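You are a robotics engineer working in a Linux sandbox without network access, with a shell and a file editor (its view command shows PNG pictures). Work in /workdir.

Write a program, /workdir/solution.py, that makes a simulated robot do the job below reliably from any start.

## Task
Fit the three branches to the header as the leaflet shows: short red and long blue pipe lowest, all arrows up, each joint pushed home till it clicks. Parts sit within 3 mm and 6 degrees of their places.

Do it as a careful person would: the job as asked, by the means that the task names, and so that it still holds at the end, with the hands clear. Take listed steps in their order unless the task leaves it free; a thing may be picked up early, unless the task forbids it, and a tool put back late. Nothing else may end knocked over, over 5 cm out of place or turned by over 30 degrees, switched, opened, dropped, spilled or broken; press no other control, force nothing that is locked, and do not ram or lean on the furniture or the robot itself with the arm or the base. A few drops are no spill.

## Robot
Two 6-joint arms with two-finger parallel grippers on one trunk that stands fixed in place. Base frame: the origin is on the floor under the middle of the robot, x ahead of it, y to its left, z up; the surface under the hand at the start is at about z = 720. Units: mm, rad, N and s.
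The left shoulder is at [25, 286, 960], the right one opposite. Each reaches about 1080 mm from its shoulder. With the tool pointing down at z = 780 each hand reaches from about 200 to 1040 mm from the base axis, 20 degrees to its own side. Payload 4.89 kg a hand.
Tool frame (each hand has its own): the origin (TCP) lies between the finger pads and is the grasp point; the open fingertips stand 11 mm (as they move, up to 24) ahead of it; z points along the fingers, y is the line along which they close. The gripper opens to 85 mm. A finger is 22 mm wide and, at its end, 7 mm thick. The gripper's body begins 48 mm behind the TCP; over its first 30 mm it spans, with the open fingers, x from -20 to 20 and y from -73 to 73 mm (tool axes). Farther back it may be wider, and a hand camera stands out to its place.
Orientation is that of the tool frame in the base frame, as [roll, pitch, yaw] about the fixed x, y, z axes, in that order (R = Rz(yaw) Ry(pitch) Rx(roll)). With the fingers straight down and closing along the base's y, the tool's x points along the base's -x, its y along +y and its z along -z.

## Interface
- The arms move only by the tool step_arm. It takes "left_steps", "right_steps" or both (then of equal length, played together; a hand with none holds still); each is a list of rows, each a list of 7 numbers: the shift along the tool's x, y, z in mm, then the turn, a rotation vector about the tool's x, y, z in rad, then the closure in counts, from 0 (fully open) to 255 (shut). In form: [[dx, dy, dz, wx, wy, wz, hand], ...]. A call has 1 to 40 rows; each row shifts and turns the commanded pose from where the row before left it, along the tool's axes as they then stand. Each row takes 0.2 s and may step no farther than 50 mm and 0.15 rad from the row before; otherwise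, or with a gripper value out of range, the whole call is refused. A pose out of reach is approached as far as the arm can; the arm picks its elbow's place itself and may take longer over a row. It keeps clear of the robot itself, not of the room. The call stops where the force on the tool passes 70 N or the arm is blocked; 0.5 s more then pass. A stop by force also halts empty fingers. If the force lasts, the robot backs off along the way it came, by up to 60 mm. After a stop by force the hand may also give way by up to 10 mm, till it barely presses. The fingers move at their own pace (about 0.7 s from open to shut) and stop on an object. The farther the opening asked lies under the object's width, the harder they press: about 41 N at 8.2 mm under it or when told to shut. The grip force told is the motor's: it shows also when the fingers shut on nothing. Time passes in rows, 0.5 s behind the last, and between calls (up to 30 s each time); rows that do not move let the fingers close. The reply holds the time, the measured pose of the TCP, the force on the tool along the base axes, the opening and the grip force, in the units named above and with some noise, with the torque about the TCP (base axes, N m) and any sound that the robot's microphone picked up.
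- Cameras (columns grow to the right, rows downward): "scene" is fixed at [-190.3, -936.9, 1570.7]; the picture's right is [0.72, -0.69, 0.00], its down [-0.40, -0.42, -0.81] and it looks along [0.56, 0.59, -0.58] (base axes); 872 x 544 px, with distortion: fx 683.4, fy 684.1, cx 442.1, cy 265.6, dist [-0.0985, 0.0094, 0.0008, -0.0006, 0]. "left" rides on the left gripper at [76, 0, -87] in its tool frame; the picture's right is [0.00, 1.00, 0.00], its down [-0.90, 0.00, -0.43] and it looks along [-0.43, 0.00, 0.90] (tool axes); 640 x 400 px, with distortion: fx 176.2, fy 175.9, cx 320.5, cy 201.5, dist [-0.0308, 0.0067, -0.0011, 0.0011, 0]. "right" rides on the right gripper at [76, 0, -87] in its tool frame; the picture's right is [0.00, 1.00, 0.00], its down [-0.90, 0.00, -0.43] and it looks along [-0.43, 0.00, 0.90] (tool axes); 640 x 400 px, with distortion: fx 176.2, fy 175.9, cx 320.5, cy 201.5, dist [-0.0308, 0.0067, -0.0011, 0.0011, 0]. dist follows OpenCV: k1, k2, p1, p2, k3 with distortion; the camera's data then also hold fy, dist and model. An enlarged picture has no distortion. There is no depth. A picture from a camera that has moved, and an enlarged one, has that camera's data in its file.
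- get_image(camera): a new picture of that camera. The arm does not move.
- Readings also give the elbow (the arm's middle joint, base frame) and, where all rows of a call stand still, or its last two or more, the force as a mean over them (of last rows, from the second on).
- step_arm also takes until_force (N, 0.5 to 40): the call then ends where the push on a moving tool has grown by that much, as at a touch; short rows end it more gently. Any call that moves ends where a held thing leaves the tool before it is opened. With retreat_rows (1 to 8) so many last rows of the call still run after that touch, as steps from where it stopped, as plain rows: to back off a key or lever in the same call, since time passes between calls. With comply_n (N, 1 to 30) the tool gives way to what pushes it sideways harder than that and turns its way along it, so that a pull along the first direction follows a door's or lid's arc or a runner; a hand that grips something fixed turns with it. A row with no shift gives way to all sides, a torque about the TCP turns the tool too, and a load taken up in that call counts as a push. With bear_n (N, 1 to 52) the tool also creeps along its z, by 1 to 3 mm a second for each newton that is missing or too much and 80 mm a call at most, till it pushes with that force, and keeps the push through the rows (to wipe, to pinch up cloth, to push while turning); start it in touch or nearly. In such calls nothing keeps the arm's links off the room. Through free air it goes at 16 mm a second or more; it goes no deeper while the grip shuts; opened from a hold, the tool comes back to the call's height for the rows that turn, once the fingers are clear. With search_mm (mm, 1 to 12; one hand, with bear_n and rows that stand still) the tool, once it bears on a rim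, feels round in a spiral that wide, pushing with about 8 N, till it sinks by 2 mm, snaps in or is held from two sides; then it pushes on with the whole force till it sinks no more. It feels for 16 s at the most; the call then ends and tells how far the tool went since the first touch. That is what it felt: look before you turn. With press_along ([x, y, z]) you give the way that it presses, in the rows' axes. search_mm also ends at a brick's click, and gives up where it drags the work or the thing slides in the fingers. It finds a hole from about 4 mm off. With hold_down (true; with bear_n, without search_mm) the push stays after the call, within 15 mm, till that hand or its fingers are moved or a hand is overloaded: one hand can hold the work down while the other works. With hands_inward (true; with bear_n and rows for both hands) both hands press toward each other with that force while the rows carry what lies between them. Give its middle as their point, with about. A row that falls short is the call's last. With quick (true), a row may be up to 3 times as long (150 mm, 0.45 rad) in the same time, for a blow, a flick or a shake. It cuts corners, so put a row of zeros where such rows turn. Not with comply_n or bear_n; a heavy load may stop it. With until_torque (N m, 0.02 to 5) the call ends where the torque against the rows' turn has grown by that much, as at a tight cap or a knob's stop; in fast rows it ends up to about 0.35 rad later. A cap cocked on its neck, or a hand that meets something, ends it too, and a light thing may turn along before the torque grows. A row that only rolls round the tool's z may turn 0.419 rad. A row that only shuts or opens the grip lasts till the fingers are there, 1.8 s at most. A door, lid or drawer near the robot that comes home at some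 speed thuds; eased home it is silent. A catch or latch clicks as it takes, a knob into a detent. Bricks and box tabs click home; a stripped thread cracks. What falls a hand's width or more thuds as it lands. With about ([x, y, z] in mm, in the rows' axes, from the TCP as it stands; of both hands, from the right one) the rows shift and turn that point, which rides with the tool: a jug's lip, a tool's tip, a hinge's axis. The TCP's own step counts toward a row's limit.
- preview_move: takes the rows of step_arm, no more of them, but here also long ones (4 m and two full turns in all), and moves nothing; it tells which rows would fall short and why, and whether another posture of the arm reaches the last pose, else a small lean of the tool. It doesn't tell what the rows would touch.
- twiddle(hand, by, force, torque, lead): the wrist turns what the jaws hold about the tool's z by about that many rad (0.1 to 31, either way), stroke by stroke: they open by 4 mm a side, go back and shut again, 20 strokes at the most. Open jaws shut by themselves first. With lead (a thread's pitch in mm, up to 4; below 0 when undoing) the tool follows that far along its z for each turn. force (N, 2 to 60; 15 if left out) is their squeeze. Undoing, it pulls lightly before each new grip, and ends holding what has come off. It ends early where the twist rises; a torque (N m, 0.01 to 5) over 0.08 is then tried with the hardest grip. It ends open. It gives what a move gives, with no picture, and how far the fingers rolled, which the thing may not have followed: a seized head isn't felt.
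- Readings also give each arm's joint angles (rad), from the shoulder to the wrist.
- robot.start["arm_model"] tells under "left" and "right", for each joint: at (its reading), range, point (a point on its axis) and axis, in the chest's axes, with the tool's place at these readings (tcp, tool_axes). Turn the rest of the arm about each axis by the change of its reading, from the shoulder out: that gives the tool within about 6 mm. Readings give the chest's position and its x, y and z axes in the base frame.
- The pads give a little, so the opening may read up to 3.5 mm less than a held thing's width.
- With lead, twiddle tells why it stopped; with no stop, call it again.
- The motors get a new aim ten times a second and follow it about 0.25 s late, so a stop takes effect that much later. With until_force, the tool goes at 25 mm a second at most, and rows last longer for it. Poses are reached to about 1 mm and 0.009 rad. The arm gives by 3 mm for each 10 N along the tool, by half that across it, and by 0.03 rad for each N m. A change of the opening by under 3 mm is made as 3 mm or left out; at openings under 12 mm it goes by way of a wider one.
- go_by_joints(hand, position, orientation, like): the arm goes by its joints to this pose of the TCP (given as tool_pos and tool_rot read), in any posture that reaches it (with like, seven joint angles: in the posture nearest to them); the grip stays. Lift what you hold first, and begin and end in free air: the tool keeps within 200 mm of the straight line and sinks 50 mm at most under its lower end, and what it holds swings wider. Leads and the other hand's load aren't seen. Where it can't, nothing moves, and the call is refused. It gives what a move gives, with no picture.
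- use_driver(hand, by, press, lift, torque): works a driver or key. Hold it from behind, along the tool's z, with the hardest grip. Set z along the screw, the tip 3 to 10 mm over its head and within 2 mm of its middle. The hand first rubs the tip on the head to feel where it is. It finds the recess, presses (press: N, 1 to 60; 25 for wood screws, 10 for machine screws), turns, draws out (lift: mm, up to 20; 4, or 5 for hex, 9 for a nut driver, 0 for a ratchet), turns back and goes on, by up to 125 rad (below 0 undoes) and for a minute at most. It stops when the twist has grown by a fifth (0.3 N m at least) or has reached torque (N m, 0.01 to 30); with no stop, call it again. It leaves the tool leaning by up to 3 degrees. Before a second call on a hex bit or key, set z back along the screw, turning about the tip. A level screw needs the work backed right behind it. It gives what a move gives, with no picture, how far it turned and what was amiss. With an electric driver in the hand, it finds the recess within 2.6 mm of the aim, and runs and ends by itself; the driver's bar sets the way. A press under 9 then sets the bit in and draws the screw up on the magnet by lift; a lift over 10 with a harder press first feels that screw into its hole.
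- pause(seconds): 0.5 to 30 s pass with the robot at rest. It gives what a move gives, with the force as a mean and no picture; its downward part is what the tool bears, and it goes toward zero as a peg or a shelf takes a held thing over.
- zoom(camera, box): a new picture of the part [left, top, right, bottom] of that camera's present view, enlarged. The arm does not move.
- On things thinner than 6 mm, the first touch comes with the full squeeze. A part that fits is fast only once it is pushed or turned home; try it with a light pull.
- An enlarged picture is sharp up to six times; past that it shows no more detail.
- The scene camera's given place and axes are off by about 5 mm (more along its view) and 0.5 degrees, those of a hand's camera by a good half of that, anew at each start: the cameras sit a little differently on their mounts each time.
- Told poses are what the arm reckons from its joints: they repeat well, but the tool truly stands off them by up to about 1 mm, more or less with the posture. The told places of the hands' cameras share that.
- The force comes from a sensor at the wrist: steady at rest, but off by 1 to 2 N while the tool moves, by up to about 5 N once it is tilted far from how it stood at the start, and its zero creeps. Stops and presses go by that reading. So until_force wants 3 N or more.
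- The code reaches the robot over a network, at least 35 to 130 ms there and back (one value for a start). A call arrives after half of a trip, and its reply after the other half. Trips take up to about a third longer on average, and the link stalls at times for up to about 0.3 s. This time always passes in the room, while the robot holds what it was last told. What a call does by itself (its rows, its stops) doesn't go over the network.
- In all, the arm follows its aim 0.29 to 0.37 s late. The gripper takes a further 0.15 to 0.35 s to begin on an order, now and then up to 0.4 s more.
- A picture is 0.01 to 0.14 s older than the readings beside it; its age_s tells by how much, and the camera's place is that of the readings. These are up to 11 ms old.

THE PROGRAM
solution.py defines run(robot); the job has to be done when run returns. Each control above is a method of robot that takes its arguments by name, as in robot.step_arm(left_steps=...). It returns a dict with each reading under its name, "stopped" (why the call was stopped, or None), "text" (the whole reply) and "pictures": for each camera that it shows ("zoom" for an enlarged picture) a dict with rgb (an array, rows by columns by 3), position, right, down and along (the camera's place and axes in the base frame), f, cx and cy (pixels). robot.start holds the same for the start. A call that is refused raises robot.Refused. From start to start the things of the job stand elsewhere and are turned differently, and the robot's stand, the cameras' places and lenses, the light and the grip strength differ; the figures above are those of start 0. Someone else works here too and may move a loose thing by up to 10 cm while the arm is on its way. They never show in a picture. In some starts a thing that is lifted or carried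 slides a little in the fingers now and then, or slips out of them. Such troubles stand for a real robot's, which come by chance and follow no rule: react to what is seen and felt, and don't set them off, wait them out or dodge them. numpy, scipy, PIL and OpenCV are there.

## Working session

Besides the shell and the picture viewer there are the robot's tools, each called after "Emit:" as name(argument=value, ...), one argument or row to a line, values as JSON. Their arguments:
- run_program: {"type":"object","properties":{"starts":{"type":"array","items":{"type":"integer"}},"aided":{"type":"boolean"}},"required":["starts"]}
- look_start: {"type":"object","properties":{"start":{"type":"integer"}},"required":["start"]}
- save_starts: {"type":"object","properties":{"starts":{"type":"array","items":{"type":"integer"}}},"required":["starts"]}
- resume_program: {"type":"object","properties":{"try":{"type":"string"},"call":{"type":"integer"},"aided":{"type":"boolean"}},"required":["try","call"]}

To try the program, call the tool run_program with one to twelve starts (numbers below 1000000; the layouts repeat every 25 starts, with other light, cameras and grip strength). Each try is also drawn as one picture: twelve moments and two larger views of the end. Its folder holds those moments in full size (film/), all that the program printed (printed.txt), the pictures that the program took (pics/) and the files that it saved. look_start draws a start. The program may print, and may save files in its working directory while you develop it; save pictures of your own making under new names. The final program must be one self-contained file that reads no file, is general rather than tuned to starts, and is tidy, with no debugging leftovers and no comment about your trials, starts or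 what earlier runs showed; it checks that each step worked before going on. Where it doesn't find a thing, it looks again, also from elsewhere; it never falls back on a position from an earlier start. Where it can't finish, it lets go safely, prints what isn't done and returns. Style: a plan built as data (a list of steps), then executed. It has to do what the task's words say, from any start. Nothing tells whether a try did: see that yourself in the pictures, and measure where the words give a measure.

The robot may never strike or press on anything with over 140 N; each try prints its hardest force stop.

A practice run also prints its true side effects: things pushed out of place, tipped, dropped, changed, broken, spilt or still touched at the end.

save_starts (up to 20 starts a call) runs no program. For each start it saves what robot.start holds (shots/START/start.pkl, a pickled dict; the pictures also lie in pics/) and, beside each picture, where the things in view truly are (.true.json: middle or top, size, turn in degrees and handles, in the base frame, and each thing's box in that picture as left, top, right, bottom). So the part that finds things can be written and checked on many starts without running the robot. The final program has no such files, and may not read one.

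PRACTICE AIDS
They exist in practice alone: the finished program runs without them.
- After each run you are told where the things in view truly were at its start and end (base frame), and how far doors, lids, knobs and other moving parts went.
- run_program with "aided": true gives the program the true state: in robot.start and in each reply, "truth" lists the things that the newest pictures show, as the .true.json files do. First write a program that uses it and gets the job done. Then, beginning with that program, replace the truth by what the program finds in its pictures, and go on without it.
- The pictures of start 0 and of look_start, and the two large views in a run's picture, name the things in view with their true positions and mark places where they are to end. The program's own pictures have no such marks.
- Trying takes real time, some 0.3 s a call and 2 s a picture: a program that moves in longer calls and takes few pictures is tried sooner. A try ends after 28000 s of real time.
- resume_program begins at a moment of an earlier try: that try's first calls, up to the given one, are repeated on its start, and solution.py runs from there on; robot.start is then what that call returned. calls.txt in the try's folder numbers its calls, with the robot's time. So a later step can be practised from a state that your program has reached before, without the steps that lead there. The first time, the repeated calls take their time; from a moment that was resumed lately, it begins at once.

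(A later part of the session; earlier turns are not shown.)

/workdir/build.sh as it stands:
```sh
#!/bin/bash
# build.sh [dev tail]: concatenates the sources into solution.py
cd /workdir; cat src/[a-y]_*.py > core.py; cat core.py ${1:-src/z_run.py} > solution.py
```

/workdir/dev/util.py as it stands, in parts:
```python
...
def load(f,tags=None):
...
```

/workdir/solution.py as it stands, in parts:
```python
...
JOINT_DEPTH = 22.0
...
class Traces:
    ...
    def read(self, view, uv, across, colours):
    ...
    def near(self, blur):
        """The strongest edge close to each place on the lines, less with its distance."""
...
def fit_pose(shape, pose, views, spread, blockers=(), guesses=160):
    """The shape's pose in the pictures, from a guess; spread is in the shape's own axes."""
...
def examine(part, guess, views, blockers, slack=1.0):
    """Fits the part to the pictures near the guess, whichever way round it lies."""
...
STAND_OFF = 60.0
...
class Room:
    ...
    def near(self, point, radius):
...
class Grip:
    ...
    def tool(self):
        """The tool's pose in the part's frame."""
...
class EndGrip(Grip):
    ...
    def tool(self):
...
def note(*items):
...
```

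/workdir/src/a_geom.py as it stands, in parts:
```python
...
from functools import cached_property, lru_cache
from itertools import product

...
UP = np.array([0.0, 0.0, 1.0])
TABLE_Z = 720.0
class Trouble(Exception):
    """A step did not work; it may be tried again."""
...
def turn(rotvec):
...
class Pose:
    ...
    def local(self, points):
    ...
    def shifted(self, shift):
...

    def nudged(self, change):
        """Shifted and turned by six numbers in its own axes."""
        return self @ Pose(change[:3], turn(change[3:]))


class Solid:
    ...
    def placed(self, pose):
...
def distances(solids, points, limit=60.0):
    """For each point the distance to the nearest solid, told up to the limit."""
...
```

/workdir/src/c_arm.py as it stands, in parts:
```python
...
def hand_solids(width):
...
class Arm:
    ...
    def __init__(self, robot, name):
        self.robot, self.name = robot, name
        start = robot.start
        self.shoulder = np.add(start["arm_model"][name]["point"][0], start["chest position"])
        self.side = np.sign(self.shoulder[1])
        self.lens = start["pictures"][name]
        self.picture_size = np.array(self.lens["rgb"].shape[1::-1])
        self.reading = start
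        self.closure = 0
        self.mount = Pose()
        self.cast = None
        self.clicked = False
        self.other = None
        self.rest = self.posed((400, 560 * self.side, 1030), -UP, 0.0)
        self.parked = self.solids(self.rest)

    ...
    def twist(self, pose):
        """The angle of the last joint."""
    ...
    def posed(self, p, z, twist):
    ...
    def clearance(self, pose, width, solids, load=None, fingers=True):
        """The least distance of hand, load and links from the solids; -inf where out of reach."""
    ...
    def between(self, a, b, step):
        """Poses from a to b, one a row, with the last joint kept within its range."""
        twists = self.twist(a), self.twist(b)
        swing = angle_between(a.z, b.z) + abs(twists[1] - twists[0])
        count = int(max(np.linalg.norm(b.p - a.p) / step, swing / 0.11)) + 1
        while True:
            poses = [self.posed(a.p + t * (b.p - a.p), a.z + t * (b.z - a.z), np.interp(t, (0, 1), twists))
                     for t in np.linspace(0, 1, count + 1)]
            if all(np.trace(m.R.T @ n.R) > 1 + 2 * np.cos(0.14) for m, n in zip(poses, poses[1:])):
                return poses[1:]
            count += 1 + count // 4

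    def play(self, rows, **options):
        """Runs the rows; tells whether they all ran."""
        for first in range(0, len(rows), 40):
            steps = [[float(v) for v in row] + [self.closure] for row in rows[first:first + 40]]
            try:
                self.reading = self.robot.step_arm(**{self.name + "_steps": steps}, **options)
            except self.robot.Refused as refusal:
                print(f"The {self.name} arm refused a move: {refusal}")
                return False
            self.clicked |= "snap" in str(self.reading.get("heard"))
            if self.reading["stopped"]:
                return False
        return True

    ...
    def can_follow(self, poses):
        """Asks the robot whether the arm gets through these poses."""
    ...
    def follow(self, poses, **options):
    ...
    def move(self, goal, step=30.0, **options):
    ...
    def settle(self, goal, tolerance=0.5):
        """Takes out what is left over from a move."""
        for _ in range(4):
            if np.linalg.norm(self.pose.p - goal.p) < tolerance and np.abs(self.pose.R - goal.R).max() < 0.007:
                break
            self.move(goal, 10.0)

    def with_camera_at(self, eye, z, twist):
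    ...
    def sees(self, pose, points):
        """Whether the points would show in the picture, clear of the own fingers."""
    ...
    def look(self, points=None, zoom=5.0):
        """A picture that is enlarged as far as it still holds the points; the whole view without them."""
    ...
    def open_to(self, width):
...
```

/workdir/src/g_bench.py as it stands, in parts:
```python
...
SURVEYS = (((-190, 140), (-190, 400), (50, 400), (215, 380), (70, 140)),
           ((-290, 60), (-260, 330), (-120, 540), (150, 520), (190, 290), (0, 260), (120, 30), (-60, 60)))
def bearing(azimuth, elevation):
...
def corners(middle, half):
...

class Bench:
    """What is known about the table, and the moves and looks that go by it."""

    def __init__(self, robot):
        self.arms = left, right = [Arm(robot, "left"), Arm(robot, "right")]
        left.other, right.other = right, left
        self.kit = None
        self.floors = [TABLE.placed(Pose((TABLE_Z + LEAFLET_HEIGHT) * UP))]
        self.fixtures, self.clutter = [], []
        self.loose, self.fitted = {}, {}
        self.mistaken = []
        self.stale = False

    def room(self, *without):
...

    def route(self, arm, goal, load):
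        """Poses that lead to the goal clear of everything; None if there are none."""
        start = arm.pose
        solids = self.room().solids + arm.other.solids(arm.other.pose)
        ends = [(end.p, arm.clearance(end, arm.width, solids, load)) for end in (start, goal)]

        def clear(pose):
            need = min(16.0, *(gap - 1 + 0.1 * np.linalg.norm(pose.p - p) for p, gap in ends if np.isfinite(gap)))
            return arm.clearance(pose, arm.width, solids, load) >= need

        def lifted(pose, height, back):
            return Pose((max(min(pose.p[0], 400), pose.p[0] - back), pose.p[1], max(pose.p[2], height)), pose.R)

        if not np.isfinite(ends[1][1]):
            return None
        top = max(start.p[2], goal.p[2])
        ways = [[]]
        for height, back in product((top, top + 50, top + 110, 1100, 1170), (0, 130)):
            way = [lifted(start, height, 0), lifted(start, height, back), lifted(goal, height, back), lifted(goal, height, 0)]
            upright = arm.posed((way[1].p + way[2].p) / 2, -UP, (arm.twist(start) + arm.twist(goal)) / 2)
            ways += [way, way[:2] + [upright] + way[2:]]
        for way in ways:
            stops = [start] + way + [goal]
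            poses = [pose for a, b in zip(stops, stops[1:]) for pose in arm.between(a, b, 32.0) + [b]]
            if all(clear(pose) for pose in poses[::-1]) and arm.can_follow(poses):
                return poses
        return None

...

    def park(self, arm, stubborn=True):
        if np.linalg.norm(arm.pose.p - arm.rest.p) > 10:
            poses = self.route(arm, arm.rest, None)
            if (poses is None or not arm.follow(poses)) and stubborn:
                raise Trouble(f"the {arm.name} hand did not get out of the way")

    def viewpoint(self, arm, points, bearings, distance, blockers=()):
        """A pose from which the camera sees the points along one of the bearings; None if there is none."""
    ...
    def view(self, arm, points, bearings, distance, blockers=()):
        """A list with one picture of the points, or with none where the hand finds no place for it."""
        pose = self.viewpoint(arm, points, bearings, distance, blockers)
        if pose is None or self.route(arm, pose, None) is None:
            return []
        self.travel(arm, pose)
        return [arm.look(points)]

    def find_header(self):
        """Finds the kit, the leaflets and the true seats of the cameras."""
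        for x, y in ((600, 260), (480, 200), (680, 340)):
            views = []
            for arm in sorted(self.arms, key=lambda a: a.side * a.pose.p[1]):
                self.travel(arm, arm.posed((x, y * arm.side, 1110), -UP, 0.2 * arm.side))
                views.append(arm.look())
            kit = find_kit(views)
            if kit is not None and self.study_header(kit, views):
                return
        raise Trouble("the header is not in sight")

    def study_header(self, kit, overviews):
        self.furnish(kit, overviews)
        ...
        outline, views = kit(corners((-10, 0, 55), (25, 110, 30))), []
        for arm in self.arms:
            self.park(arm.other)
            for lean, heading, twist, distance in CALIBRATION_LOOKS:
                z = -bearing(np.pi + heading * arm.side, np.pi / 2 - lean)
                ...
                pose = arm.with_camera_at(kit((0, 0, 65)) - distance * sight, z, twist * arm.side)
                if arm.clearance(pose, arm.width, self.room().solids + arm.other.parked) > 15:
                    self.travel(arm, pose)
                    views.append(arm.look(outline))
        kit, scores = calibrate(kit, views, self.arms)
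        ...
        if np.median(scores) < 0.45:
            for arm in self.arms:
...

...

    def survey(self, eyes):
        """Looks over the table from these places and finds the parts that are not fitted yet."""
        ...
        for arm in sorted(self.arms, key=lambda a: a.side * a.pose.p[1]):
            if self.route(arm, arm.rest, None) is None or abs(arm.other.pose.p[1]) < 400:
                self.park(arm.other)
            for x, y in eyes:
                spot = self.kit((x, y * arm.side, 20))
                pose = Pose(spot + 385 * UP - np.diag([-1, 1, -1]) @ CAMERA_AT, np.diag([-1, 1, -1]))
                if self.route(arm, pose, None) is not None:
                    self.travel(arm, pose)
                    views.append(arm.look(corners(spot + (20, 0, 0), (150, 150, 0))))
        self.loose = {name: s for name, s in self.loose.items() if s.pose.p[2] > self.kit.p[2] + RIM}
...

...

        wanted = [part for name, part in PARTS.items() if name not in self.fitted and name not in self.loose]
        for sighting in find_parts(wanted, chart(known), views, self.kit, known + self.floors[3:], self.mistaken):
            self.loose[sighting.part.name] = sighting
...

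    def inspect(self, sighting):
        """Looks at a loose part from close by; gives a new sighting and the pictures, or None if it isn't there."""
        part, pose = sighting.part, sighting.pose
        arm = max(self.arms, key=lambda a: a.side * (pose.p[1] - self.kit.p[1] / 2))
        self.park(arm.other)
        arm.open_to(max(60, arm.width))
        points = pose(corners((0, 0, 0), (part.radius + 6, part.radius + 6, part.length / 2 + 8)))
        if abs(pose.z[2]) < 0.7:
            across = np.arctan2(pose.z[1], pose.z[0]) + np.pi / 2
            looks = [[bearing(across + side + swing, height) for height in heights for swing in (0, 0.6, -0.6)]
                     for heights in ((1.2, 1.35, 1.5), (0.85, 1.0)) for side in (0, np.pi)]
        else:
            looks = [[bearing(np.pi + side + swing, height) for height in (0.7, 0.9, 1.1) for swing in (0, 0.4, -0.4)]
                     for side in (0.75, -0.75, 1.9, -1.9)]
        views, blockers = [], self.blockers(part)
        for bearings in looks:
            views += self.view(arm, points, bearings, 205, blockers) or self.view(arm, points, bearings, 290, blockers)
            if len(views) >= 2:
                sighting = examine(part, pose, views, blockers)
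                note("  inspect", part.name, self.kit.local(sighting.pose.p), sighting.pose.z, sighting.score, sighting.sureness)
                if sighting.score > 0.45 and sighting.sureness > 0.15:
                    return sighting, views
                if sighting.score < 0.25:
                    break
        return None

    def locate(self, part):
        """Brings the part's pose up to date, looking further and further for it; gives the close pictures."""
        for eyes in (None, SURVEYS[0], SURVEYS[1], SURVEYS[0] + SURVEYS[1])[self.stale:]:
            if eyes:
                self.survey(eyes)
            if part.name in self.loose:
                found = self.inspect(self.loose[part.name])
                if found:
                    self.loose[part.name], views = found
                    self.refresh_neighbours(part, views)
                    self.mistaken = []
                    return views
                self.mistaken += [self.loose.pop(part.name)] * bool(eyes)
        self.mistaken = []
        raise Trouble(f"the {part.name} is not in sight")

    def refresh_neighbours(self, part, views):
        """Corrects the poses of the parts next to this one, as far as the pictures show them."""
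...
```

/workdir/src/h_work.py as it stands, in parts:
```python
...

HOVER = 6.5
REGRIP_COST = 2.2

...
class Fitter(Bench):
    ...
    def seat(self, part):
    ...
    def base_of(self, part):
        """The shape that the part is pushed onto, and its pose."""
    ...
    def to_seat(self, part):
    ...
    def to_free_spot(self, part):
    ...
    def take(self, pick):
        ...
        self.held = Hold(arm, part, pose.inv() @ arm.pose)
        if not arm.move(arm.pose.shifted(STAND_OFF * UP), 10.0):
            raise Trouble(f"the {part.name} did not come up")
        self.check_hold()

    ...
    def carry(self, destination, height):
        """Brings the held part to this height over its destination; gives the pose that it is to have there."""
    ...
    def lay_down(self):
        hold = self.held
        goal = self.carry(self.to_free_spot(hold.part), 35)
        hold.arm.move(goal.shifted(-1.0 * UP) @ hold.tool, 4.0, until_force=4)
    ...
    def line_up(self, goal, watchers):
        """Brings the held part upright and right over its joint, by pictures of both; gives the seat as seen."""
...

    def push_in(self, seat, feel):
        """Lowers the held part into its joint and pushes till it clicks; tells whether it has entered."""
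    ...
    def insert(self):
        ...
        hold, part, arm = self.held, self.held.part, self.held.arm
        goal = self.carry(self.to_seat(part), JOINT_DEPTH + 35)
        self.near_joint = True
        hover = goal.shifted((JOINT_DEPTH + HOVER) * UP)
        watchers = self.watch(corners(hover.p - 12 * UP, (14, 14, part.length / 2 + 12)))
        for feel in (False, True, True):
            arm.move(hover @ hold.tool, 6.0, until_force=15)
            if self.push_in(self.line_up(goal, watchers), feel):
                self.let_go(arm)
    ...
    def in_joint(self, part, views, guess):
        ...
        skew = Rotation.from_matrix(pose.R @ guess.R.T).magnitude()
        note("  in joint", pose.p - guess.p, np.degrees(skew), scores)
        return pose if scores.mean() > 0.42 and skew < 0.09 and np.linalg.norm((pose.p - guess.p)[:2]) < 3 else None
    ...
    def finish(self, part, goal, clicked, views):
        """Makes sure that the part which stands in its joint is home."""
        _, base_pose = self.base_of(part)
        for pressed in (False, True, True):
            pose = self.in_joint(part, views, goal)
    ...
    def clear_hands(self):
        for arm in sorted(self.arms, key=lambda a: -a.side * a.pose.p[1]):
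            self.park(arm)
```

```bash
cd /workdir && python3 - <<'E'
def sub(f,a,b):
    s=open(f).read(); assert s.count(a)==1,(f,a,s.count(a)); open(f,'w').write(s.replace(a,b))
def between(f,a,b,new):
    s=open(f).read(); i=s.index(a); j=s.index(b,i); open(f,'w').write(s[:i]+new+s[j:])
f='src/g_bench.py'
sub(f,'''class Bench:
''','''def high_ways(arm, start, goal):
    """Lists of stops between two poses: none at first, then higher and higher over the table."""
    def lifted(pose, height, back):
        return Pose((max(min(pose.p[0], 400), pose.p[0] - back), pose.p[1], max(pose.p[2], height)), pose.R)

    yield []
    top = max(start.p[2], goal.p[2])
    for height, back in product((top, top + 50, top + 110, 1100, 1170), (0, 130)):
        rise = [lifted(start, height, 0), lifted(start, height, back)]
        fall = [lifted(goal, height, back), lifted(goal, height, 0)]
        yield rise + fall
        yield rise + [arm.posed((rise[1].p + fall[0].p) / 2, -UP, (arm.twist(start) + arm.twist(goal)) / 2)] + fall


def skim(poses, clear):
    """The poses, each raised no more than it takes to be clear; None where that can't be done."""
    rises, rise = [], 0
    for pose in poses:
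        while rise > 0 and clear(pose.shifted((rise - 10) * UP)):
            rise -= 10
        while not clear(pose.shifted(rise * UP)):
            rise += 10
            if rise > 380:
                return None
        rises.append(rise)
    ramp = -45.0 * np.maximum(np.abs(np.arange(-8, 9)) - 1, 0)
    return [pose.shifted(rise * UP) for pose, rise in zip(poses, ndimage.grey_dilation(rises, structure=ramp))]


def low_ways(arm, start, goal, clear):
    """Lists of stops that keep a load low and turn it upright late: a round part that falls far rolls far."""
    height = min(start.p[2], goal.p[2])
    first, last = (Pose((*pose.p[:2], height), pose.R) for pose in (start, goal))
    flat = -bearing(np.arctan2(-goal.z[1], -goal.z[0]), np.arcsin(-start.z[2]))
    span = np.linalg.norm(first.p - last.p)
    turns = [last.p + (first.p - last.p) * min(1, 110 / (span + 1)), last.p - (110, 0, 0)] * int(span > 30)
    courses = [[first, last]] + [[first, arm.posed(p, flat, arm.twist(goal)), last] for p in turns]
    ways = [skim([first] + [pose for a, b in zip(course, course[1:]) for pose in arm.between(a, b, 20.0)], clear)
            for course in courses]
    return sorted(filter(None, ways), key=lambda way: sum(pose.p[2] - TABLE_Z for pose in way))


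class Bench:
''')
between(f,'    def route(self','    def park(','''    def route(self, arm, goal, load=None):
        """Poses that lead to the goal clear of everything, one a row; None if there are none."""
        start = arm.pose
        solids = self.room().solids + arm.other.solids(arm.other.pose)
        ends = [(end.p, arm.clearance(end, arm.width, solids, load)) for end in (start, goal)]
        step, margin = (32.0, 16.0) if load is None else (9.0, 12.0)

        def clear(pose, spare=0.0):
            needs = [gap - 2 + 0.1 * np.linalg.norm(pose.p - p) for p, gap in ends if np.isfinite(gap)]
            return arm.clearance(pose, arm.width, solids, load) >= min(margin, *needs) + spare

        if not np.isfinite(ends[1][1]) or any(end.near(goal, 15, 0.1) for end in arm.dead_ends):
            return None
        low = [] if load is None else low_ways(arm, start, goal, lambda pose: clear(pose, 1.5))
        for way in chain(low, high_ways(arm, start, goal)):
            stops = [start] + way + [goal]
            poses = [pose for a, b in zip(stops, stops[1:]) for pose in arm.between(a, b, step) + [b] * (load is None)]
            if all(clear(pose) for pose in poses[::-1]) and arm.can_follow(poses):
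                if load is not None:
                    note("  way", len(low), [k for k, w in enumerate(low) if w is way], len(poses), np.array([p.p[2] - TABLE_Z for p in poses[::6]]).round())
                return poses
        return None

    def drive(self, arm, poses):
        """Follows a route; a goal that the arm did not get to is not tried again."""
        if not arm.follow(poses) or not arm.pose.near(poses[-1], 8, 0.1):
            note("  stopped at", self.kit and self.kit.local(arm.pose.p), arm.pose.z, arm.width, arm.reading["text"][-330:])
            if arm.closure == 255 and (arm.empty or "held thing" in str(arm.reading["stopped"])):
                raise Trouble(f"the part slipped out of the {arm.name} hand")
            arm.dead_ends.append(poses[-1])
            raise Trouble(f"the {arm.name} hand stopped on its way")

    def travel(self, arm, goal, load=None):
        """Moves the tool through free air; load holds the points of what it carries, in the tool's frame."""
        poses = self.route(arm, goal, load)
        if poses is None and arm.other.closure < 255:
            self.park(arm.other)
            poses = self.route(arm, goal, load)
        if poses is None:
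            raise Trouble(f"no free way for the {arm.name} hand")
        self.drive(arm, poses)

''')
between(f,'    def park(','    def find_header','''    def park(self, arm):
        """Takes the hand out of the way; where the other one hinders that, the other one goes first."""
        for mover in (arm, arm.other, arm):
            if arm.pose.near(arm.rest, 10, 0.1):
                return
            poses = mover.closure < 255 or mover is arm
            poses = poses and self.route(mover, mover.rest)
            if poses:
                mover.follow(poses)
        if not arm.pose.near(arm.rest, 10, 0.1):
            raise Trouble(f"the {arm.name} hand did not get out of the way")

    def go_to_see(self, arm, points, bearings, distance, blockers=()):
        """Brings the camera to where it sees the points along one of the bearings; tells whether it could."""
        middle = np.mean(points, 0)
        solids = self.room().solids + arm.other.solids(arm.other.pose)
        twists = sorted(np.arange(-2.8, 2.9, 0.4), key=lambda twist: abs(twist - 0.7 * arm.twist(arm.pose)))
        for way in bearings:
            eye = middle + distance * way
            if distances(blockers, np.linspace(middle + 25 * way, eye, 30), 20.0).min() < 14:
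                continue
            leans = (0.0, 0.6, 1.0) if way[2] > 0.8 else (0.6, 1.0, 0.3)
            poses = (arm.with_camera_at(eye, (lean - 1) * UP - lean * way, twist) for lean, twist in product(leans, twists))
            pose = next((p for p in poses if arm.sees(p, points) and arm.clearance(p, arm.width, solids) > 24), None)
            route = pose and self.route(arm, pose)
            if route:
                self.drive(arm, route)
                return True
        return False

    def view(self, arm, points, bearings, distance, blockers=()):
        """A list with one picture of the points, or with none where the hand finds no place for it."""
        return [arm.look(points)] if self.go_to_see(arm, points, bearings, distance, blockers) else []

''')
sub(f,'''                if arm.clearance(pose, arm.width, self.room().solids + arm.other.parked) > 15:
                    self.travel(arm, pose)
''','''                route = arm.clearance(pose, arm.width, self.room().solids) > 15 and self.route(arm, pose)
                if route:
                    self.drive(arm, route)
''')
sub(f,'''            if self.route(arm, arm.rest, None) is None or abs(arm.other.pose.p[1]) < 400:
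                self.park(arm.other)
''','''            self.park(arm.other)
''')
sub(f,'''                if self.route(arm, pose, None) is not None:
                    self.travel(arm, pose)
''','''                route = self.route(arm, pose)
                if route:
                    self.drive(arm, route)
''')
between(f,'    def inspect(','    def refresh_neigh','''    def inspect(self, sighting):
        """Looks at a loose part from close by; gives a new sighting and the pictures, or None if it isn't there."""
        part, pose = sighting.part, sighting.pose
        points = pose(corners((0, 0, 0), (part.radius + 6, part.radius + 6, part.length / 2 + 8)))
        if abs(pose.z[2]) < 0.7:
            across = np.arctan2(pose.z[1], pose.z[0]) + np.pi / 2
            looks = [[bearing(across + side + swing, height) for height in heights for swing in (0, 0.6, -0.6)]
                     for heights in ((1.2, 1.35, 1.5), (0.85, 1.0)) for side in (0, np.pi)]
        else:
            looks = [[bearing(np.pi + side + swing, height) for height in (0.7, 0.9, 1.1) for swing in (0, 0.4, -0.4)]
                     for side in (0.75, -0.75, 1.9, -1.9)]
        views, blockers = [], self.blockers(part)
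        for arm in sorted(self.arms, key=lambda a: -a.side * (pose.p[1] - self.kit.p[1] / 2)):
            self.park(arm.other)
            arm.open_to(max(60, arm.width))
            for bearings in looks:
                new = self.view(arm, points, bearings, 205, blockers) or self.view(arm, points, bearings, 290, blockers)
                views += new
                if new and len(views) >= 2:
                    sighting = examine(part, pose, views, blockers)
                    note("  inspect", part.name, self.kit.local(sighting.pose.p), sighting.pose.z, sighting.score, sighting.sureness)
                    if sighting.score > 0.45 and sighting.sureness > 0.15:
                        return sighting, views
                    if sighting.score < 0.25:
                        return None
            if len(views) >= 3:
                break
        return None

    def locate(self, part):
        """Brings the part's pose up to date, looking further and further for it; gives the close pictures."""
        mistaken = []
        for eyes in (None, SURVEYS[0], SURVEYS[1], SURVEYS[0] + SURVEYS[1])[self.stale:]:
            if eyes:
                self.survey(eyes, mistaken)
            if part.name in self.loose:
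                found = self.inspect(self.loose[part.name])
                if found:
                    self.loose[part.name], views = found
                    self.refresh_neighbours(part, views)
                    return
                mistaken += [self.loose.pop(part.name)] * bool(eyes)
        raise Trouble(f"the {part.name} is not in sight")

''')
sub(f,"looking further and further for it; gives the close pictures.","looking further and further for it.")
sub(f,'        self.mistaken = []\n','')
sub(f,'def survey(self, eyes):','def survey(self, eyes, mistaken=()):')
sub(f,'self.mistaken):','list(mistaken)):')
sub('src/a_geom.py','from itertools import product','from itertools import chain, product')
sub('src/a_geom.py','''    def nudged(self''','''    def near(self, other, distance, angle):
        return np.linalg.norm(self.p - other.p) < distance and np.trace(self.R.T @ other.R) > 1 + 2 * np.cos(angle)

    def nudged(self''')
f='src/c_arm.py'
sub(f,"        self.other = None\n","        self.other = None\n        self.dead_ends = []\n")
sub(f,"if all(np.trace(m.R.T @ n.R) > 1 + 2 * np.cos(0.14) for m, n in zip(poses, poses[1:])):","if all(m.near(n, 49, 0.14) for m, n in zip(poses, poses[1:])):")
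sub(f,"if np.linalg.norm(self.pose.p - goal.p) < tolerance and np.abs(self.pose.R - goal.R).max() < 0.007:","if self.pose.near(goal, tolerance, 0.008):")
f='src/h_work.py'
sub(f,'HOVER = 6.5\n','LIFT, HOVER = 30.0, 6.5\n')
sub(f,'''        if not arm.move(arm.pose.shifted(STAND_OFF * UP), 10.0):
''','''        if not arm.move(arm.pose.shifted(LIFT * UP), 6.0):
            note("  stopped at", arm.pose.p - tool.p, arm.width, arm.reading["stopped"])
''')
sub(f,'self.to_free_spot(hold.part), 35)','self.to_free_spot(hold.part), 20)')
sub(f,'''        goal = self.carry(self.to_seat(part), JOINT_DEPTH + 35)
        self.near_joint = True
''','''        self.near_joint = True
        goal = self.carry(self.to_seat(part), JOINT_DEPTH + 20)
''')
sub(f,'''            pose = self.viewpoint(arm, points, bearings, distance, blockers)
            if pose is not None and self.route(arm, pose, None) is not None:
                self.travel(arm, pose)
                return [arm]
''','''            if self.go_to_see(arm, points, bearings, distance, blockers):
                return [arm]
''')
sub(f,"        _, base_pose = self.base_of(part)\n        for pressed","        for pressed")
sub(f,"def push_in(self, seat, feel):","def push_in(self, seat, watchers, feel):")
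sub(f,"self.push_in(self.line_up(goal, watchers), feel)","self.push_in(self.line_up(goal, watchers), watchers, feel)")
sub(f,'''            return False
        for force in (26, 34):
''','''            return False
        if hold.part.hexagon and not arm.clicked:
            self.square_up(seat, watchers)
        for force in (26, 34):
''')
sub(f,'''    def push_in(''','''    def square_up(self, seat, watchers):
        """Turns a valve that is part way in its joint till it faces as it should."""
        hold = self.held
        for _ in range(2):
            views = [arm.look(hold.pose(hold.part.points)) for arm in [hold.arm] + watchers]
            hand = [solid.placed(hold.arm.pose) for solid in hand_solids(hold.width)[:10]]
            pose, scores = fit_pose(hold.part, hold.pose, views, (1, 1, 1, 0.01, 0.01, 0.06), self.blockers(None) + hand)
            spin = np.arcsin(pose.x @ seat.y)
            note("  spin", np.degrees(spin), scores)
            if scores.mean() < 0.5 or abs(spin) < 0.015:
                return
            hold.pose = pose
            hold.arm.move(Pose(pose.p, turn(-spin * UP) @ pose.R) @ hold.tool, 1.0)

    def push_in(''')
sub(f,'note("  in joint", pose.p - guess.p, np.degrees(skew), scores)','note("  in joint", pose.p - guess.p, np.degrees(skew), "spin", np.degrees(pose.x @ guess.y), scores)')
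sub(f,'''            poses''' if False else '''        for arm in sorted(self.arms, key=lambda a: -a.side * a.pose.p[1]):
            self.park(arm)''','''        for arm in self.arms:
            self.park(arm)''')
sub('src/g_bench.py','''            poses = mover.closure < 255 or mover is arm
            poses = poses and self.route(mover, mover.rest)
''','''            poses = (mover is arm or mover.closure < 255) and self.route(mover, mover.rest)
''')
E
./build.sh; python3 -m pyflakes solution.py 2>/dev/null; python3 -c "import solution"
```

```text
(no output)
```

Emit:
run_program(
  starts=[26,27,35],
)

```text
start 26: the program ran to its end; ended at 678 s after 448 calls; force stops 0; side effects: none; picture: runs/019_start26/film.png
truly, at the start (base frame, mm): short red pipe middle [712.0, 323.0, 731.0], turned 23.0 degrees; check valve middle [586.0, -324.0, 746.0], turned 176.0 degrees; long red pipe middle [448.0, 53.0, 743.0], turned 162.0 degrees; red stop end middle [792.0, -241.0, 734.0], turned 18.0 degrees; long blue pipe middle [617.0, 474.0, 731.0], turned 79.0 degrees; ball valve middle [522.0, -370.0, 734.0], turned -89.0 degrees; short blue pipe middle [677.0, 276.0, 743.0], turned -164.0 degrees; blue stop end middle [444.0, -63.0, 746.0], turned -137.0 degrees; thick grey pipe middle [530.0, 380.0, 743.0], turned -99.0 degrees; pipe reducer middle [615.0, -432.0, 733.0], turned -100.0 degrees; thin grey pipe middle [548.0, 340.0, 780.0], turned -90.0 degrees; white stop end middle [462.0, -281.0, 742.0], turned 127.0 degrees; header kit board middle [548.0, 20.0, 737.0], turned -90.0 degrees; header stand middle [538.0, 20.0, 768.0], turned -90.0 degrees; air vent middle [510.0, 524.0, 762.0], turned -90.0 degrees; leaflet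 middle [824.0, -10.0, 853.0], turned -92.0 degrees
truly, at the end (base frame, mm): short red pipe middle [538.0, 115.0, 815.0], turned -101.0 degrees; check valve middle [586.0, -324.0, 746.0], turned 176.0 degrees; long red pipe middle [448.0, 53.0, 743.0], turned 162.0 degrees; red stop end middle [792.0, -241.0, 734.0], turned 18.0 degrees; long blue pipe middle [538.0, 20.0, 826.0], turned 117.0 degrees; ball valve middle [522.0, -370.0, 734.0], turned -89.0 degrees; short blue pipe middle [677.0, 276.0, 743.0], turned -164.0 degrees; blue stop end middle [444.0, -63.0, 746.0], turned -137.0 degrees; thick grey pipe middle [530.0, 380.0, 743.0], turned -99.0 degrees; pipe reducer middle [615.0, -432.0, 733.0], turned -100.0 degrees; thin grey pipe middle [548.0, 340.0, 780.0], turned -90.0 degrees; white stop end middle [462.0, -281.0, 742.0], turned 127.0 degrees; red thermometer middle [448.0, 596.0, 743.0], turned -90.0 degrees; blue thermometer middle [448.0, 524.0, 743.0], turned -90.0 degrees; air vent middle [510.0, 596.0, 762.0], turned -90.0 degrees; air vent middle [510.0, 524.0, 762.0], turned -90.0 degrees
fit the thick grey pipe to the white branch: there is no way to get at the thick grey pipe
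fit the thick grey pipe to the white branch: there is no way to get at the thick grey pipe
fit the thick grey pipe to the white branch: there is no way to get at the thick grey pipe
fit the thick grey pipe to the white branch: there is no way to get at the thick grey pipe
fit the thick grey pipe to the white branch: there is no way to get at the thick grey pipe
fit the thick grey pipe to the white branch: there is no way to get at the thick grey pipe
fit the thick grey pipe to the white branch: there is no way to get at the thick grey pipe
fit the thick grey pipe to the white branch: there is no way to get at the thick grey pipe
Not done: fit the thick grey pipe to the white branch; fit the ball valve to the blue branch; fit the check valve to the red branch; fit the reducer to the white branch; fit the short blue pipe to the blue branch; fit the long red pipe to the red branch; fit the thin grey pipe to the white branch; fit the blue stop end to the blue branch; fit the red stop end to the red branch; fit the white stop end to the white branch

start 27: the program ran to its end; ended at 630 s after 354 calls; force stops 0; side effects: none; picture: runs/019_start27/film.png
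truly, at the start (base frame, mm): short red pipe middle [647.0, 319.0, 743.0], turned -116.0 degrees; check valve middle [430.0, -193.0, 746.0], turned 167.0 degrees; long red pipe middle [461.0, 145.0, 743.0], turned -161.0 degrees; red stop end middle [389.0, -150.0, 734.0], turned 170.0 degrees; long blue pipe middle [658.0, 197.0, 743.0], turned -175.0 degrees; ball valve middle [394.0, -386.0, 739.0], turned 162.0 degrees; short blue pipe middle [421.0, 54.0, 743.0], turned 0.0 degrees; blue stop end middle [662.0, -467.0, 734.0], turned 126.0 degrees; thick grey pipe middle [451.0, 300.0, 743.0], turned 0.0 degrees; pipe reducer middle [633.0, -295.0, 745.0], turned 123.0 degrees; thin grey pipe middle [548.0, 290.0, 780.0], turned -90.0 degrees; white stop end middle [436.0, -59.0, 742.0], turned -126.0 degrees; header kit board middle [548.0, -30.0, 737.0], turned -90.0 degrees; header stand middle [538.0, -30.0, 768.0], turned -90.0 degrees; leaflet middle [804.0, 42.0, 853.0], turned -91.0 degrees; air vent middle [510.0, 474.0, 762.0], turned -90.0 degrees
truly, at the end (base frame, mm): short red pipe middle [538.0, 65.0, 815.0], turned 168.0 degrees; check valve middle [430.0, -193.0, 746.0], turned 167.0 degrees; long red pipe middle [461.0, 145.0, 743.0], turned -161.0 degrees; red stop end middle [389.0, -150.0, 734.0], turned 170.0 degrees; long blue pipe middle [538.0, -30.0, 826.0], turned 154.0 degrees; ball valve middle [394.0, -386.0, 739.0], turned 162.0 degrees; short blue pipe middle [421.0, 54.0, 743.0], turned 0.0 degrees; blue stop end middle [662.0, -467.0, 734.0], turned 126.0 degrees; thick grey pipe middle [538.0, -125.0, 815.0], turned 144.0 degrees; pipe reducer middle [633.0, -295.0, 745.0], turned 123.0 degrees; thin grey pipe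 middle [548.0, 290.0, 780.0], turned -90.0 degrees; white stop end middle [436.0, -59.0, 742.0], turned -126.0 degrees; red thermometer middle [448.0, 546.0, 743.0], turned -90.0 degrees; air vent middle [510.0, 546.0, 762.0], turned -90.0 degrees; blue thermometer middle [448.0, 474.0, 743.0], turned -90.0 degrees; blue valve cap middle [433.0, 615.0, 735.0], turned -90.0 degrees
fit the thick grey pipe to the white branch: the right hand did not get out of the way
fit the ball valve to the blue branch: the right hand did not get out of the way
fit the ball valve to the blue branch: the right hand did not get out of the way
fit the ball valve to the blue branch: the right hand did not get out of the way
fit the ball valve to the blue branch: the right hand did not get out of the way
fit the ball valve to the blue branch: the right hand did not get out of the way
fit the ball valve to the blue branch: the right hand did not get out of the way
fit the ball valve to the blue branch: the right hand did not get out of the way
fit the ball valve to the blue branch: the right hand did not get out of the way
clear the hands: the right hand did not get out of the way
clear the hands: the right hand did not get out of the way
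clear the hands: the right hand did not get out of the way
Not done: fit the ball valve to the blue branch; fit the check valve to the red branch; fit the reducer to the white branch; fit the short blue pipe to the blue branch; fit the long red pipe to the red branch; fit the thin grey pipe to the white branch; fit the blue stop end to the blue branch; fit the red stop end to the red branch; fit the white stop end to the white branch

start 35: the program ran to its end; ended at 1274 s after 796 calls; force stops 0; side effects: none; picture: runs/019_start35/film.png
truly, at the start (base frame, mm): short red pipe middle [770.0, 460.0, 731.0], turned -118.0 degrees; check valve middle [825.0, -337.0, 734.0], turned 26.0 degrees; long red pipe middle [563.0, 129.0, 743.0], turned -7.0 degrees; red stop end middle [690.0, -443.0, 738.0], turned -74.0 degrees; long blue pipe middle [520.0, 64.0, 743.0], turned 172.0 degrees; ball valve middle [527.0, -398.0, 746.0], turned -113.0 degrees; short blue pipe middle [697.0, 389.0, 731.0], turned -111.0 degrees; blue stop end middle [666.0, -277.0, 746.0], turned -113.0 degrees; thick grey pipe middle [539.0, 228.0, 743.0], turned 159.0 degrees; pipe reducer middle [745.0, -271.0, 745.0], turned -154.0 degrees; thin grey pipe middle [648.0, 290.0, 780.0], turned -90.0 degrees; white stop end middle [551.0, -116.0, 742.0], turned -115.0 degrees; air vent middle [610.0, 474.0, 762.0], turned -90.0 degrees; blue thermometer middle [548.0, 474.0, 743.0], turned -90.0 degrees; header kit board middle [648.0, -30.0, 737.0], turned -90.0 degrees; header stand middle [638.0, -30.0, 768.0], turned -90.0 degrees
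truly, at the end (base frame, mm): short red pipe middle [638.0, 65.0, 815.0], turned -92.0 degrees; check valve middle [638.0, 65.0, 860.0], turned 150.0 degrees; long red pipe middle [638.0, 65.0, 917.0], turned 144.0 degrees; red stop end middle [638.0, 65.0, 957.0], turned 175.0 degrees; long blue pipe middle [638.0, -30.0, 826.0], turned 156.0 degrees; ball valve middle [632.0, -30.0, 885.0], turned -89.0 degrees; short blue pipe middle [638.0, -30.0, 934.0], turned 146.0 degrees; blue stop end middle [638.0, -30.0, 963.0], turned 158.0 degrees; thick grey pipe middle [638.0, -125.0, 815.0], turned -169.0 degrees; pipe reducer middle [638.0, -125.0, 855.0], turned -105.0 degrees; thin grey pipe middle [638.0, -125.0, 906.0], turned 22.0 degrees; white stop end middle [638.0, -125.0, 946.0], turned -160.0 degrees; red thermometer middle [548.0, 546.0, 743.0], turned -90.0 degrees; blue valve cap middle [533.0, 615.0, 735.0], turned -90.0 degrees; blue thermometer middle [548.0, 474.0, 743.0], turned -90.0 degrees; air vent middle [610.0, 546.0, 762.0], turned -90.0 degrees
fit the check valve to the red branch: the part slipped out of the right hand
fit the short blue pipe to the blue branch: the part slipped out of the left hand
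All three branches are fitted.
```

```bash
cd /workdir && cut -c1-420 runs/019_start35/notes.txt | grep -v found | awk '/== fit the ball valve/{p=1} /== fit the long red/{p=0} p' | cut -c1-330
```

```text
== fit the ball valve to the blue branch 303.4
  inspect ball valve [-109.73 -361.78   26.7 ] [-0.98  0.21 -0.  ] 0.69 0.6
  pick ball valve right Grip 0.83 s -29.47 th 90.0 reach 6 True open 43
  last look [-0.05 -0.11  0.  ] [0.63]
  down [-0.54 -0.17  0.39] False [ 0.4 -0.6  1. ]
  shut 26.9 27.0 [ 0.3 -1.   1. ] 38.0
  in hand [0.76 0.78 0.93] 0.38 [0.72]
  way 3 [0] 42 [69. 63. 63. 63. 63. 53. 53.]
  in hand [ 0.29 -1.43  0.17] 0.22 [0.65]
  laid [ 0.74 -0.08 -0.3 ] True [-176.   -164.     14.01]
  inspect ball valve [-175.1  -163.44   13.97] [ 0.   -1.   -0.01] 0.73 0.6
  pick ball valve right Grip 2.76 s 29.47 th 62.0 reach 4 False open 43
  last look [ 0.6   0.67 -0.  ] [0.68]
  down [-0.06  0.65  0.27] False [ 0.  -1.  -0.3]
  shut 26.9 27.0 [-0.7 -1.4  0.2] 37.6
  in hand [0.31 0.81 0.76] 1.96 [0.79]
  way 3 [0] 60 [ 61.  61.  71.  81. 101. 116. 141. 176. 221. 251.]
  in hand [-1.06 -1.3   0.31] 0.13 [0.78]
  line up [-0.59 -0.01  0.19] 0.96 [0.75 0.59] base [-0.25 -0.06  0.64] [0.68 0.7 ]
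  lower 20.41 8 [0.25 0.05 8.29] [-1.4 -1.4 -1.5] False False
  spin -0.23 [0.76 0.63]
  lower 13.79 26 [0.58 0.28 1.  ] [-1.6 -2.8 14.4] False False
  lower 6.5 34 [ 0.9   0.22 -0.48] [-3.4 -2.1 25.7] False True
  in joint [-0.24 -0.22  0.95] 0.79 spin 0.73 [0.74 0.69]
== fit the check valve to the red branch 413.2
  inspect check valve [ 186.75 -307.56   13.71] [-0.44  0.9  -0.  ] 0.81 0.63
  pick check valve right Grip 1.96 s 26.57 th 62.0 reach 6 False open 43
  last look [ 0.06 -1.18  0.  ] [0.78]
  down [ 1.34  0.17 -0.52] False [-0.1  0.7  2.3]
  shut 26.5 27.0 [0.2 1.  2.4] 37.9
  in hand [ 0.08 -0.06 -0.47] 0.72 [0.88]
  way 3 [0] 112 [ 60.  73.  90.  97. 130. 150. 180. 210. 240. 250. 240. 200. 155. 110. 100. 123. 160. 205. 220.]
  stopped at [-98.11  69.1  106.03] [ 0.42 -0.21 -0.88] 0.0 6, 2.028, 0.616]
right_elbow: [244.9, -247.9, 1302.0]
right joints allow a turn about the tool's z of: [2.443, -3.665]
chest position: [-0.0, -0.1, 960.0]
chest axes: [[1.0, 0.0, 0.0], [0.0, 1.0, 0.0001], [0.0, -0.0001, 1.0]]
stopped in row 40 (right hand): the held thing left the tool; the commanded pose is now the measured one
!! fit the check valve to the red branch: the part slipped out of the right hand
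== fit the check valve to the red branch 478.1
  left in joint? 0.07 0.14 [4.3  0.67 0.3 ] [ 0.05 -0.05 -1.  ]
  inspect check valve [-82.    64.81  30.95] [0.94 0.28 0.18] 0.84 0.63
  pick check valve left Grip 2.67 s -26.57 th 69.0 reach 6 False open 43
  last look [ 0.19 -0.22  0.  ] [0.76]
  down [-0.29 -0.11 -0.19] False [1.2 0.6 0.7]
  shut 26.5 27.0 [1.  0.5 0.8] 37.8
  in hand [-0.75 -0.98  0.4 ] 0.56 [0.69]
  way 3 [0] 46 [ 74.  74.  74.  74.  80. 122. 164. 174.]
  in hand [-0.34  0.74  0.86] 0.27 [0.65]
  line up [ 0.14  0.73 -0.29] 1.19 [0.59 0.64] base [-0.6  -0.05  0.29] [0.84 0.79]
  lower 20.12 8 [ 1.04 -0.33 21.02] [-0.5  0.1 -1.8] True False
  line up [ 1.    0.89 -0.09] 1.22 [0.6  0.65] base [-0.45 -0.14  0.57] [0.85 0.79]
  line up [-0.11  0.66  0.86] 0.79 [0.58 0.64] base [-0.62 -0.1   0.25] [0.97 0.76]
  lower 20.6 8 [ 0.44 -0.38  7.8 ] [ 0.   0.  -1.8] False False
  spin -0.67 [0.6  0.61]
  lower 13.3 26 [ 0.06 -0.12  1.36] [-1.3 -0.7 17.2] False False
  lower 6.86 34 [-0.52  0.52  0.27] [-4.1 -2.2 29.6] False True
  in joint [-0.35 -0.25  0.59] 0.59 spin -0.5 [0.65 0.58]
== fit the reducer to the white branch 609.9
  inspect reducer [ 107.46 -240.82   25.39] [ 0.29 -0.95 -0.1 ] 0.76 0.35
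  pick reducer right Grip 0.46 s 11.59 th 62.0 reach 6 False open 36
  last look [ 0.33 -0.4   0.  ] [0.76]
  down [ 0.71 -0.12  0.04] False [-0.2 -1.5 -0.2]
  shut 22.4 20.0 [-1.  -1.6  0.6] 37.6
  in hand [0.57 1.33 0.46] 1.79 [0.85]
  way 3 [0] 54 [ 70.  70.  70.  80.  90. 110. 139. 183. 200.]
  in hand [-1.22 -1.09  1.03] 0.21 [0.88]
  line up [-0.09 -0.28 -1.1 ] 0.65 [0.85 0.68] base [-0.11  0.16  0.45] [0.71 0.71]
  lower 20.33 8 [-0.44  0.31  7.83] [-1.3 -1.4  1.5] False False
  lower 13.33 26 [-0.6  -0.02  1.35] [-3.2 -2.6 19.3] False False
  lower 6.85 34 [-0.65  0.11  0.51] [-3.1 -2.7 34.1] False True
  in joint [0.04 0.19 0.62] 0.24 spin -0.0 [0.78 0.69]
== fit the short blue pipe to the blue branch 674.1
  inspect short blue pipe [ 58.94 418.86  11.53] [-0.93  0.36  0.  ] 0.97 0.34
  pick short blue pipe left Grip 0.9 s 6.92 th 69.0 reach 6 False open 38
  last look [-0.32  0.23  0.  ] [0.91]
  down [ 0.03 -0.49 -0.39] False [-0.1 -1.2 -1. ]
  shut 21.8 22.0 [-0.2 -1.1 -0.8] 37.7
  in hand [-0.07 -0.35  0.83] 1.03 [1.02]
  way 3 [0] 99 [ 59.  92. 139. 149. 149. 112.  89.  99.  99.  79.  79.  89. 127. 172. 217. 262. 269.]
  stopped at [-109.01   11.6   100.83] [ 0.39 -0.27 -0.88] 0.0 136, 1.805, 1.569, -0.007]
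right_elbow: [-35.2, -320.1, 1362.0]
left joints allow a turn about the tool's z of: [2.967, -3.142]
chest position: [0.0, -0.1, 960.0]
chest axes: [[1.0, 0.0, 0.0], [0.0, 1.0, 0.0], [0.0, 0.0, 1.0]]
stopped in row 30 (left hand): the held thing left the tool; the commanded pose is now the measured one
!! fit the short blue pipe to the blue branch: the part slipped out of the left hand
== fit the short blue pipe to the blue branch 734.5
  left in joint? 0.03 0.03 [-2.58 -0.02  1.81] [ 0.03 -0.02  1.  ]
  inspect short blue pipe [-143.5    -8.71   17.51] [0.94 0.27 0.21] 0.89 0.39
  pick short blue pipe right Grip 0.78 s 6.92 th 62.0 reach 6 False open 38
  last look [0.15 0.39 0.  ] [0.99]
  down [-0.03  0.16 -0.74] False [1.3 0.3 0.4]
  shut 22.1 22.0 [0.9 0.2 0.4] 38.0
  in hand [ 0.46  0.85 -0.19] 0.86 [0.95]
  way 3 [0] 46 [ 67.  67.  87. 117. 162. 207. 252. 267.]
  in hand [-0.03 -0.03  1.11] 0.61 [0.92]
  line up [-0.65 -0.38 -0.36] 0.16 [0.9  0.62] base [ 0.14 -0.27  0.24] [0.67 0.66]
  lower 20.24 8 [-0.12  0.49  9.07] [ 1.7 -2.   3.4] False False
  lower 14.57 26 [ 0.1  -0.05  0.54] [-0.3 -2.1 18.8] False True
  in joint [-0.09  0.18  0.91] 0.29 spin -0.0 [1.1  0.75]
```

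View /workdir/runs/019_start35/film.png

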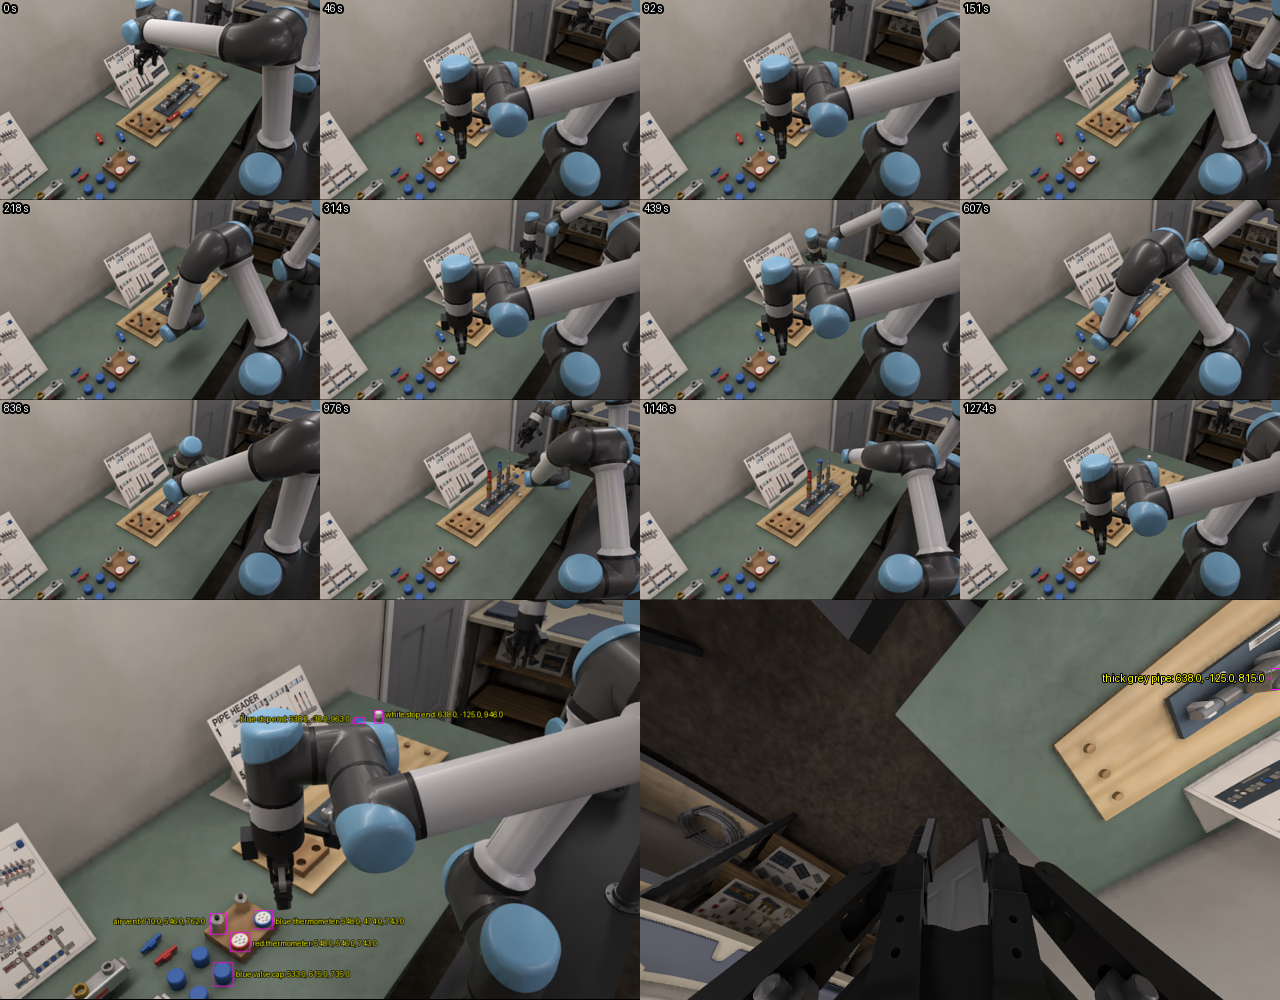

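```bash
cd /workdir && python3 - <<'E'
import json,glob,numpy as np,cv2
fs=sorted(glob.glob('runs/019_start35/pics/*_zoom.json'),key=lambda f:int(f.split('/')[-1].split('_')[0]))
P=np.array([638,65,860.]); out=[]
for f in fs[len(fs)*6//10:]:
    d=json.load(open(f)); 
    c=np.array(d['position']); A=np.array([d['right'],d['down'],d['along']]); q=A@(P-c)
    if q[2]<0: continue
    u=q[:2]/q[2]*d['f']+[d['cx'],d['cy']]; im=cv2.imread(f[:-4]+'png')
    if 30<u[0]<im.shape[1]-30 and 30<u[1]<im.shape[0]-30 and d['f']/q[2]>1.8:
        s=int(45*d['f']/q[2]); cr=cv2.resize(cv2.getRectSubPix(im,(2*s,2*s),tuple(map(float,u))),(260,260))
        cv2.putText(cr,'%s az%.0f'%(f.split('/')[-1][:3],np.degrees(np.arctan2(*(c-P)[1::-1]))),(2,12),0,.45,(0,255,0),1); out.append(cr)
out=out[:10]
while len(out)%5: out.append(out[0]*0)
cv2.imwrite('v/a.png',np.vstack([np.hstack(out[i:i+5]) for i in range(0,len(out),5)]))
E
```

```text
(no output)
```

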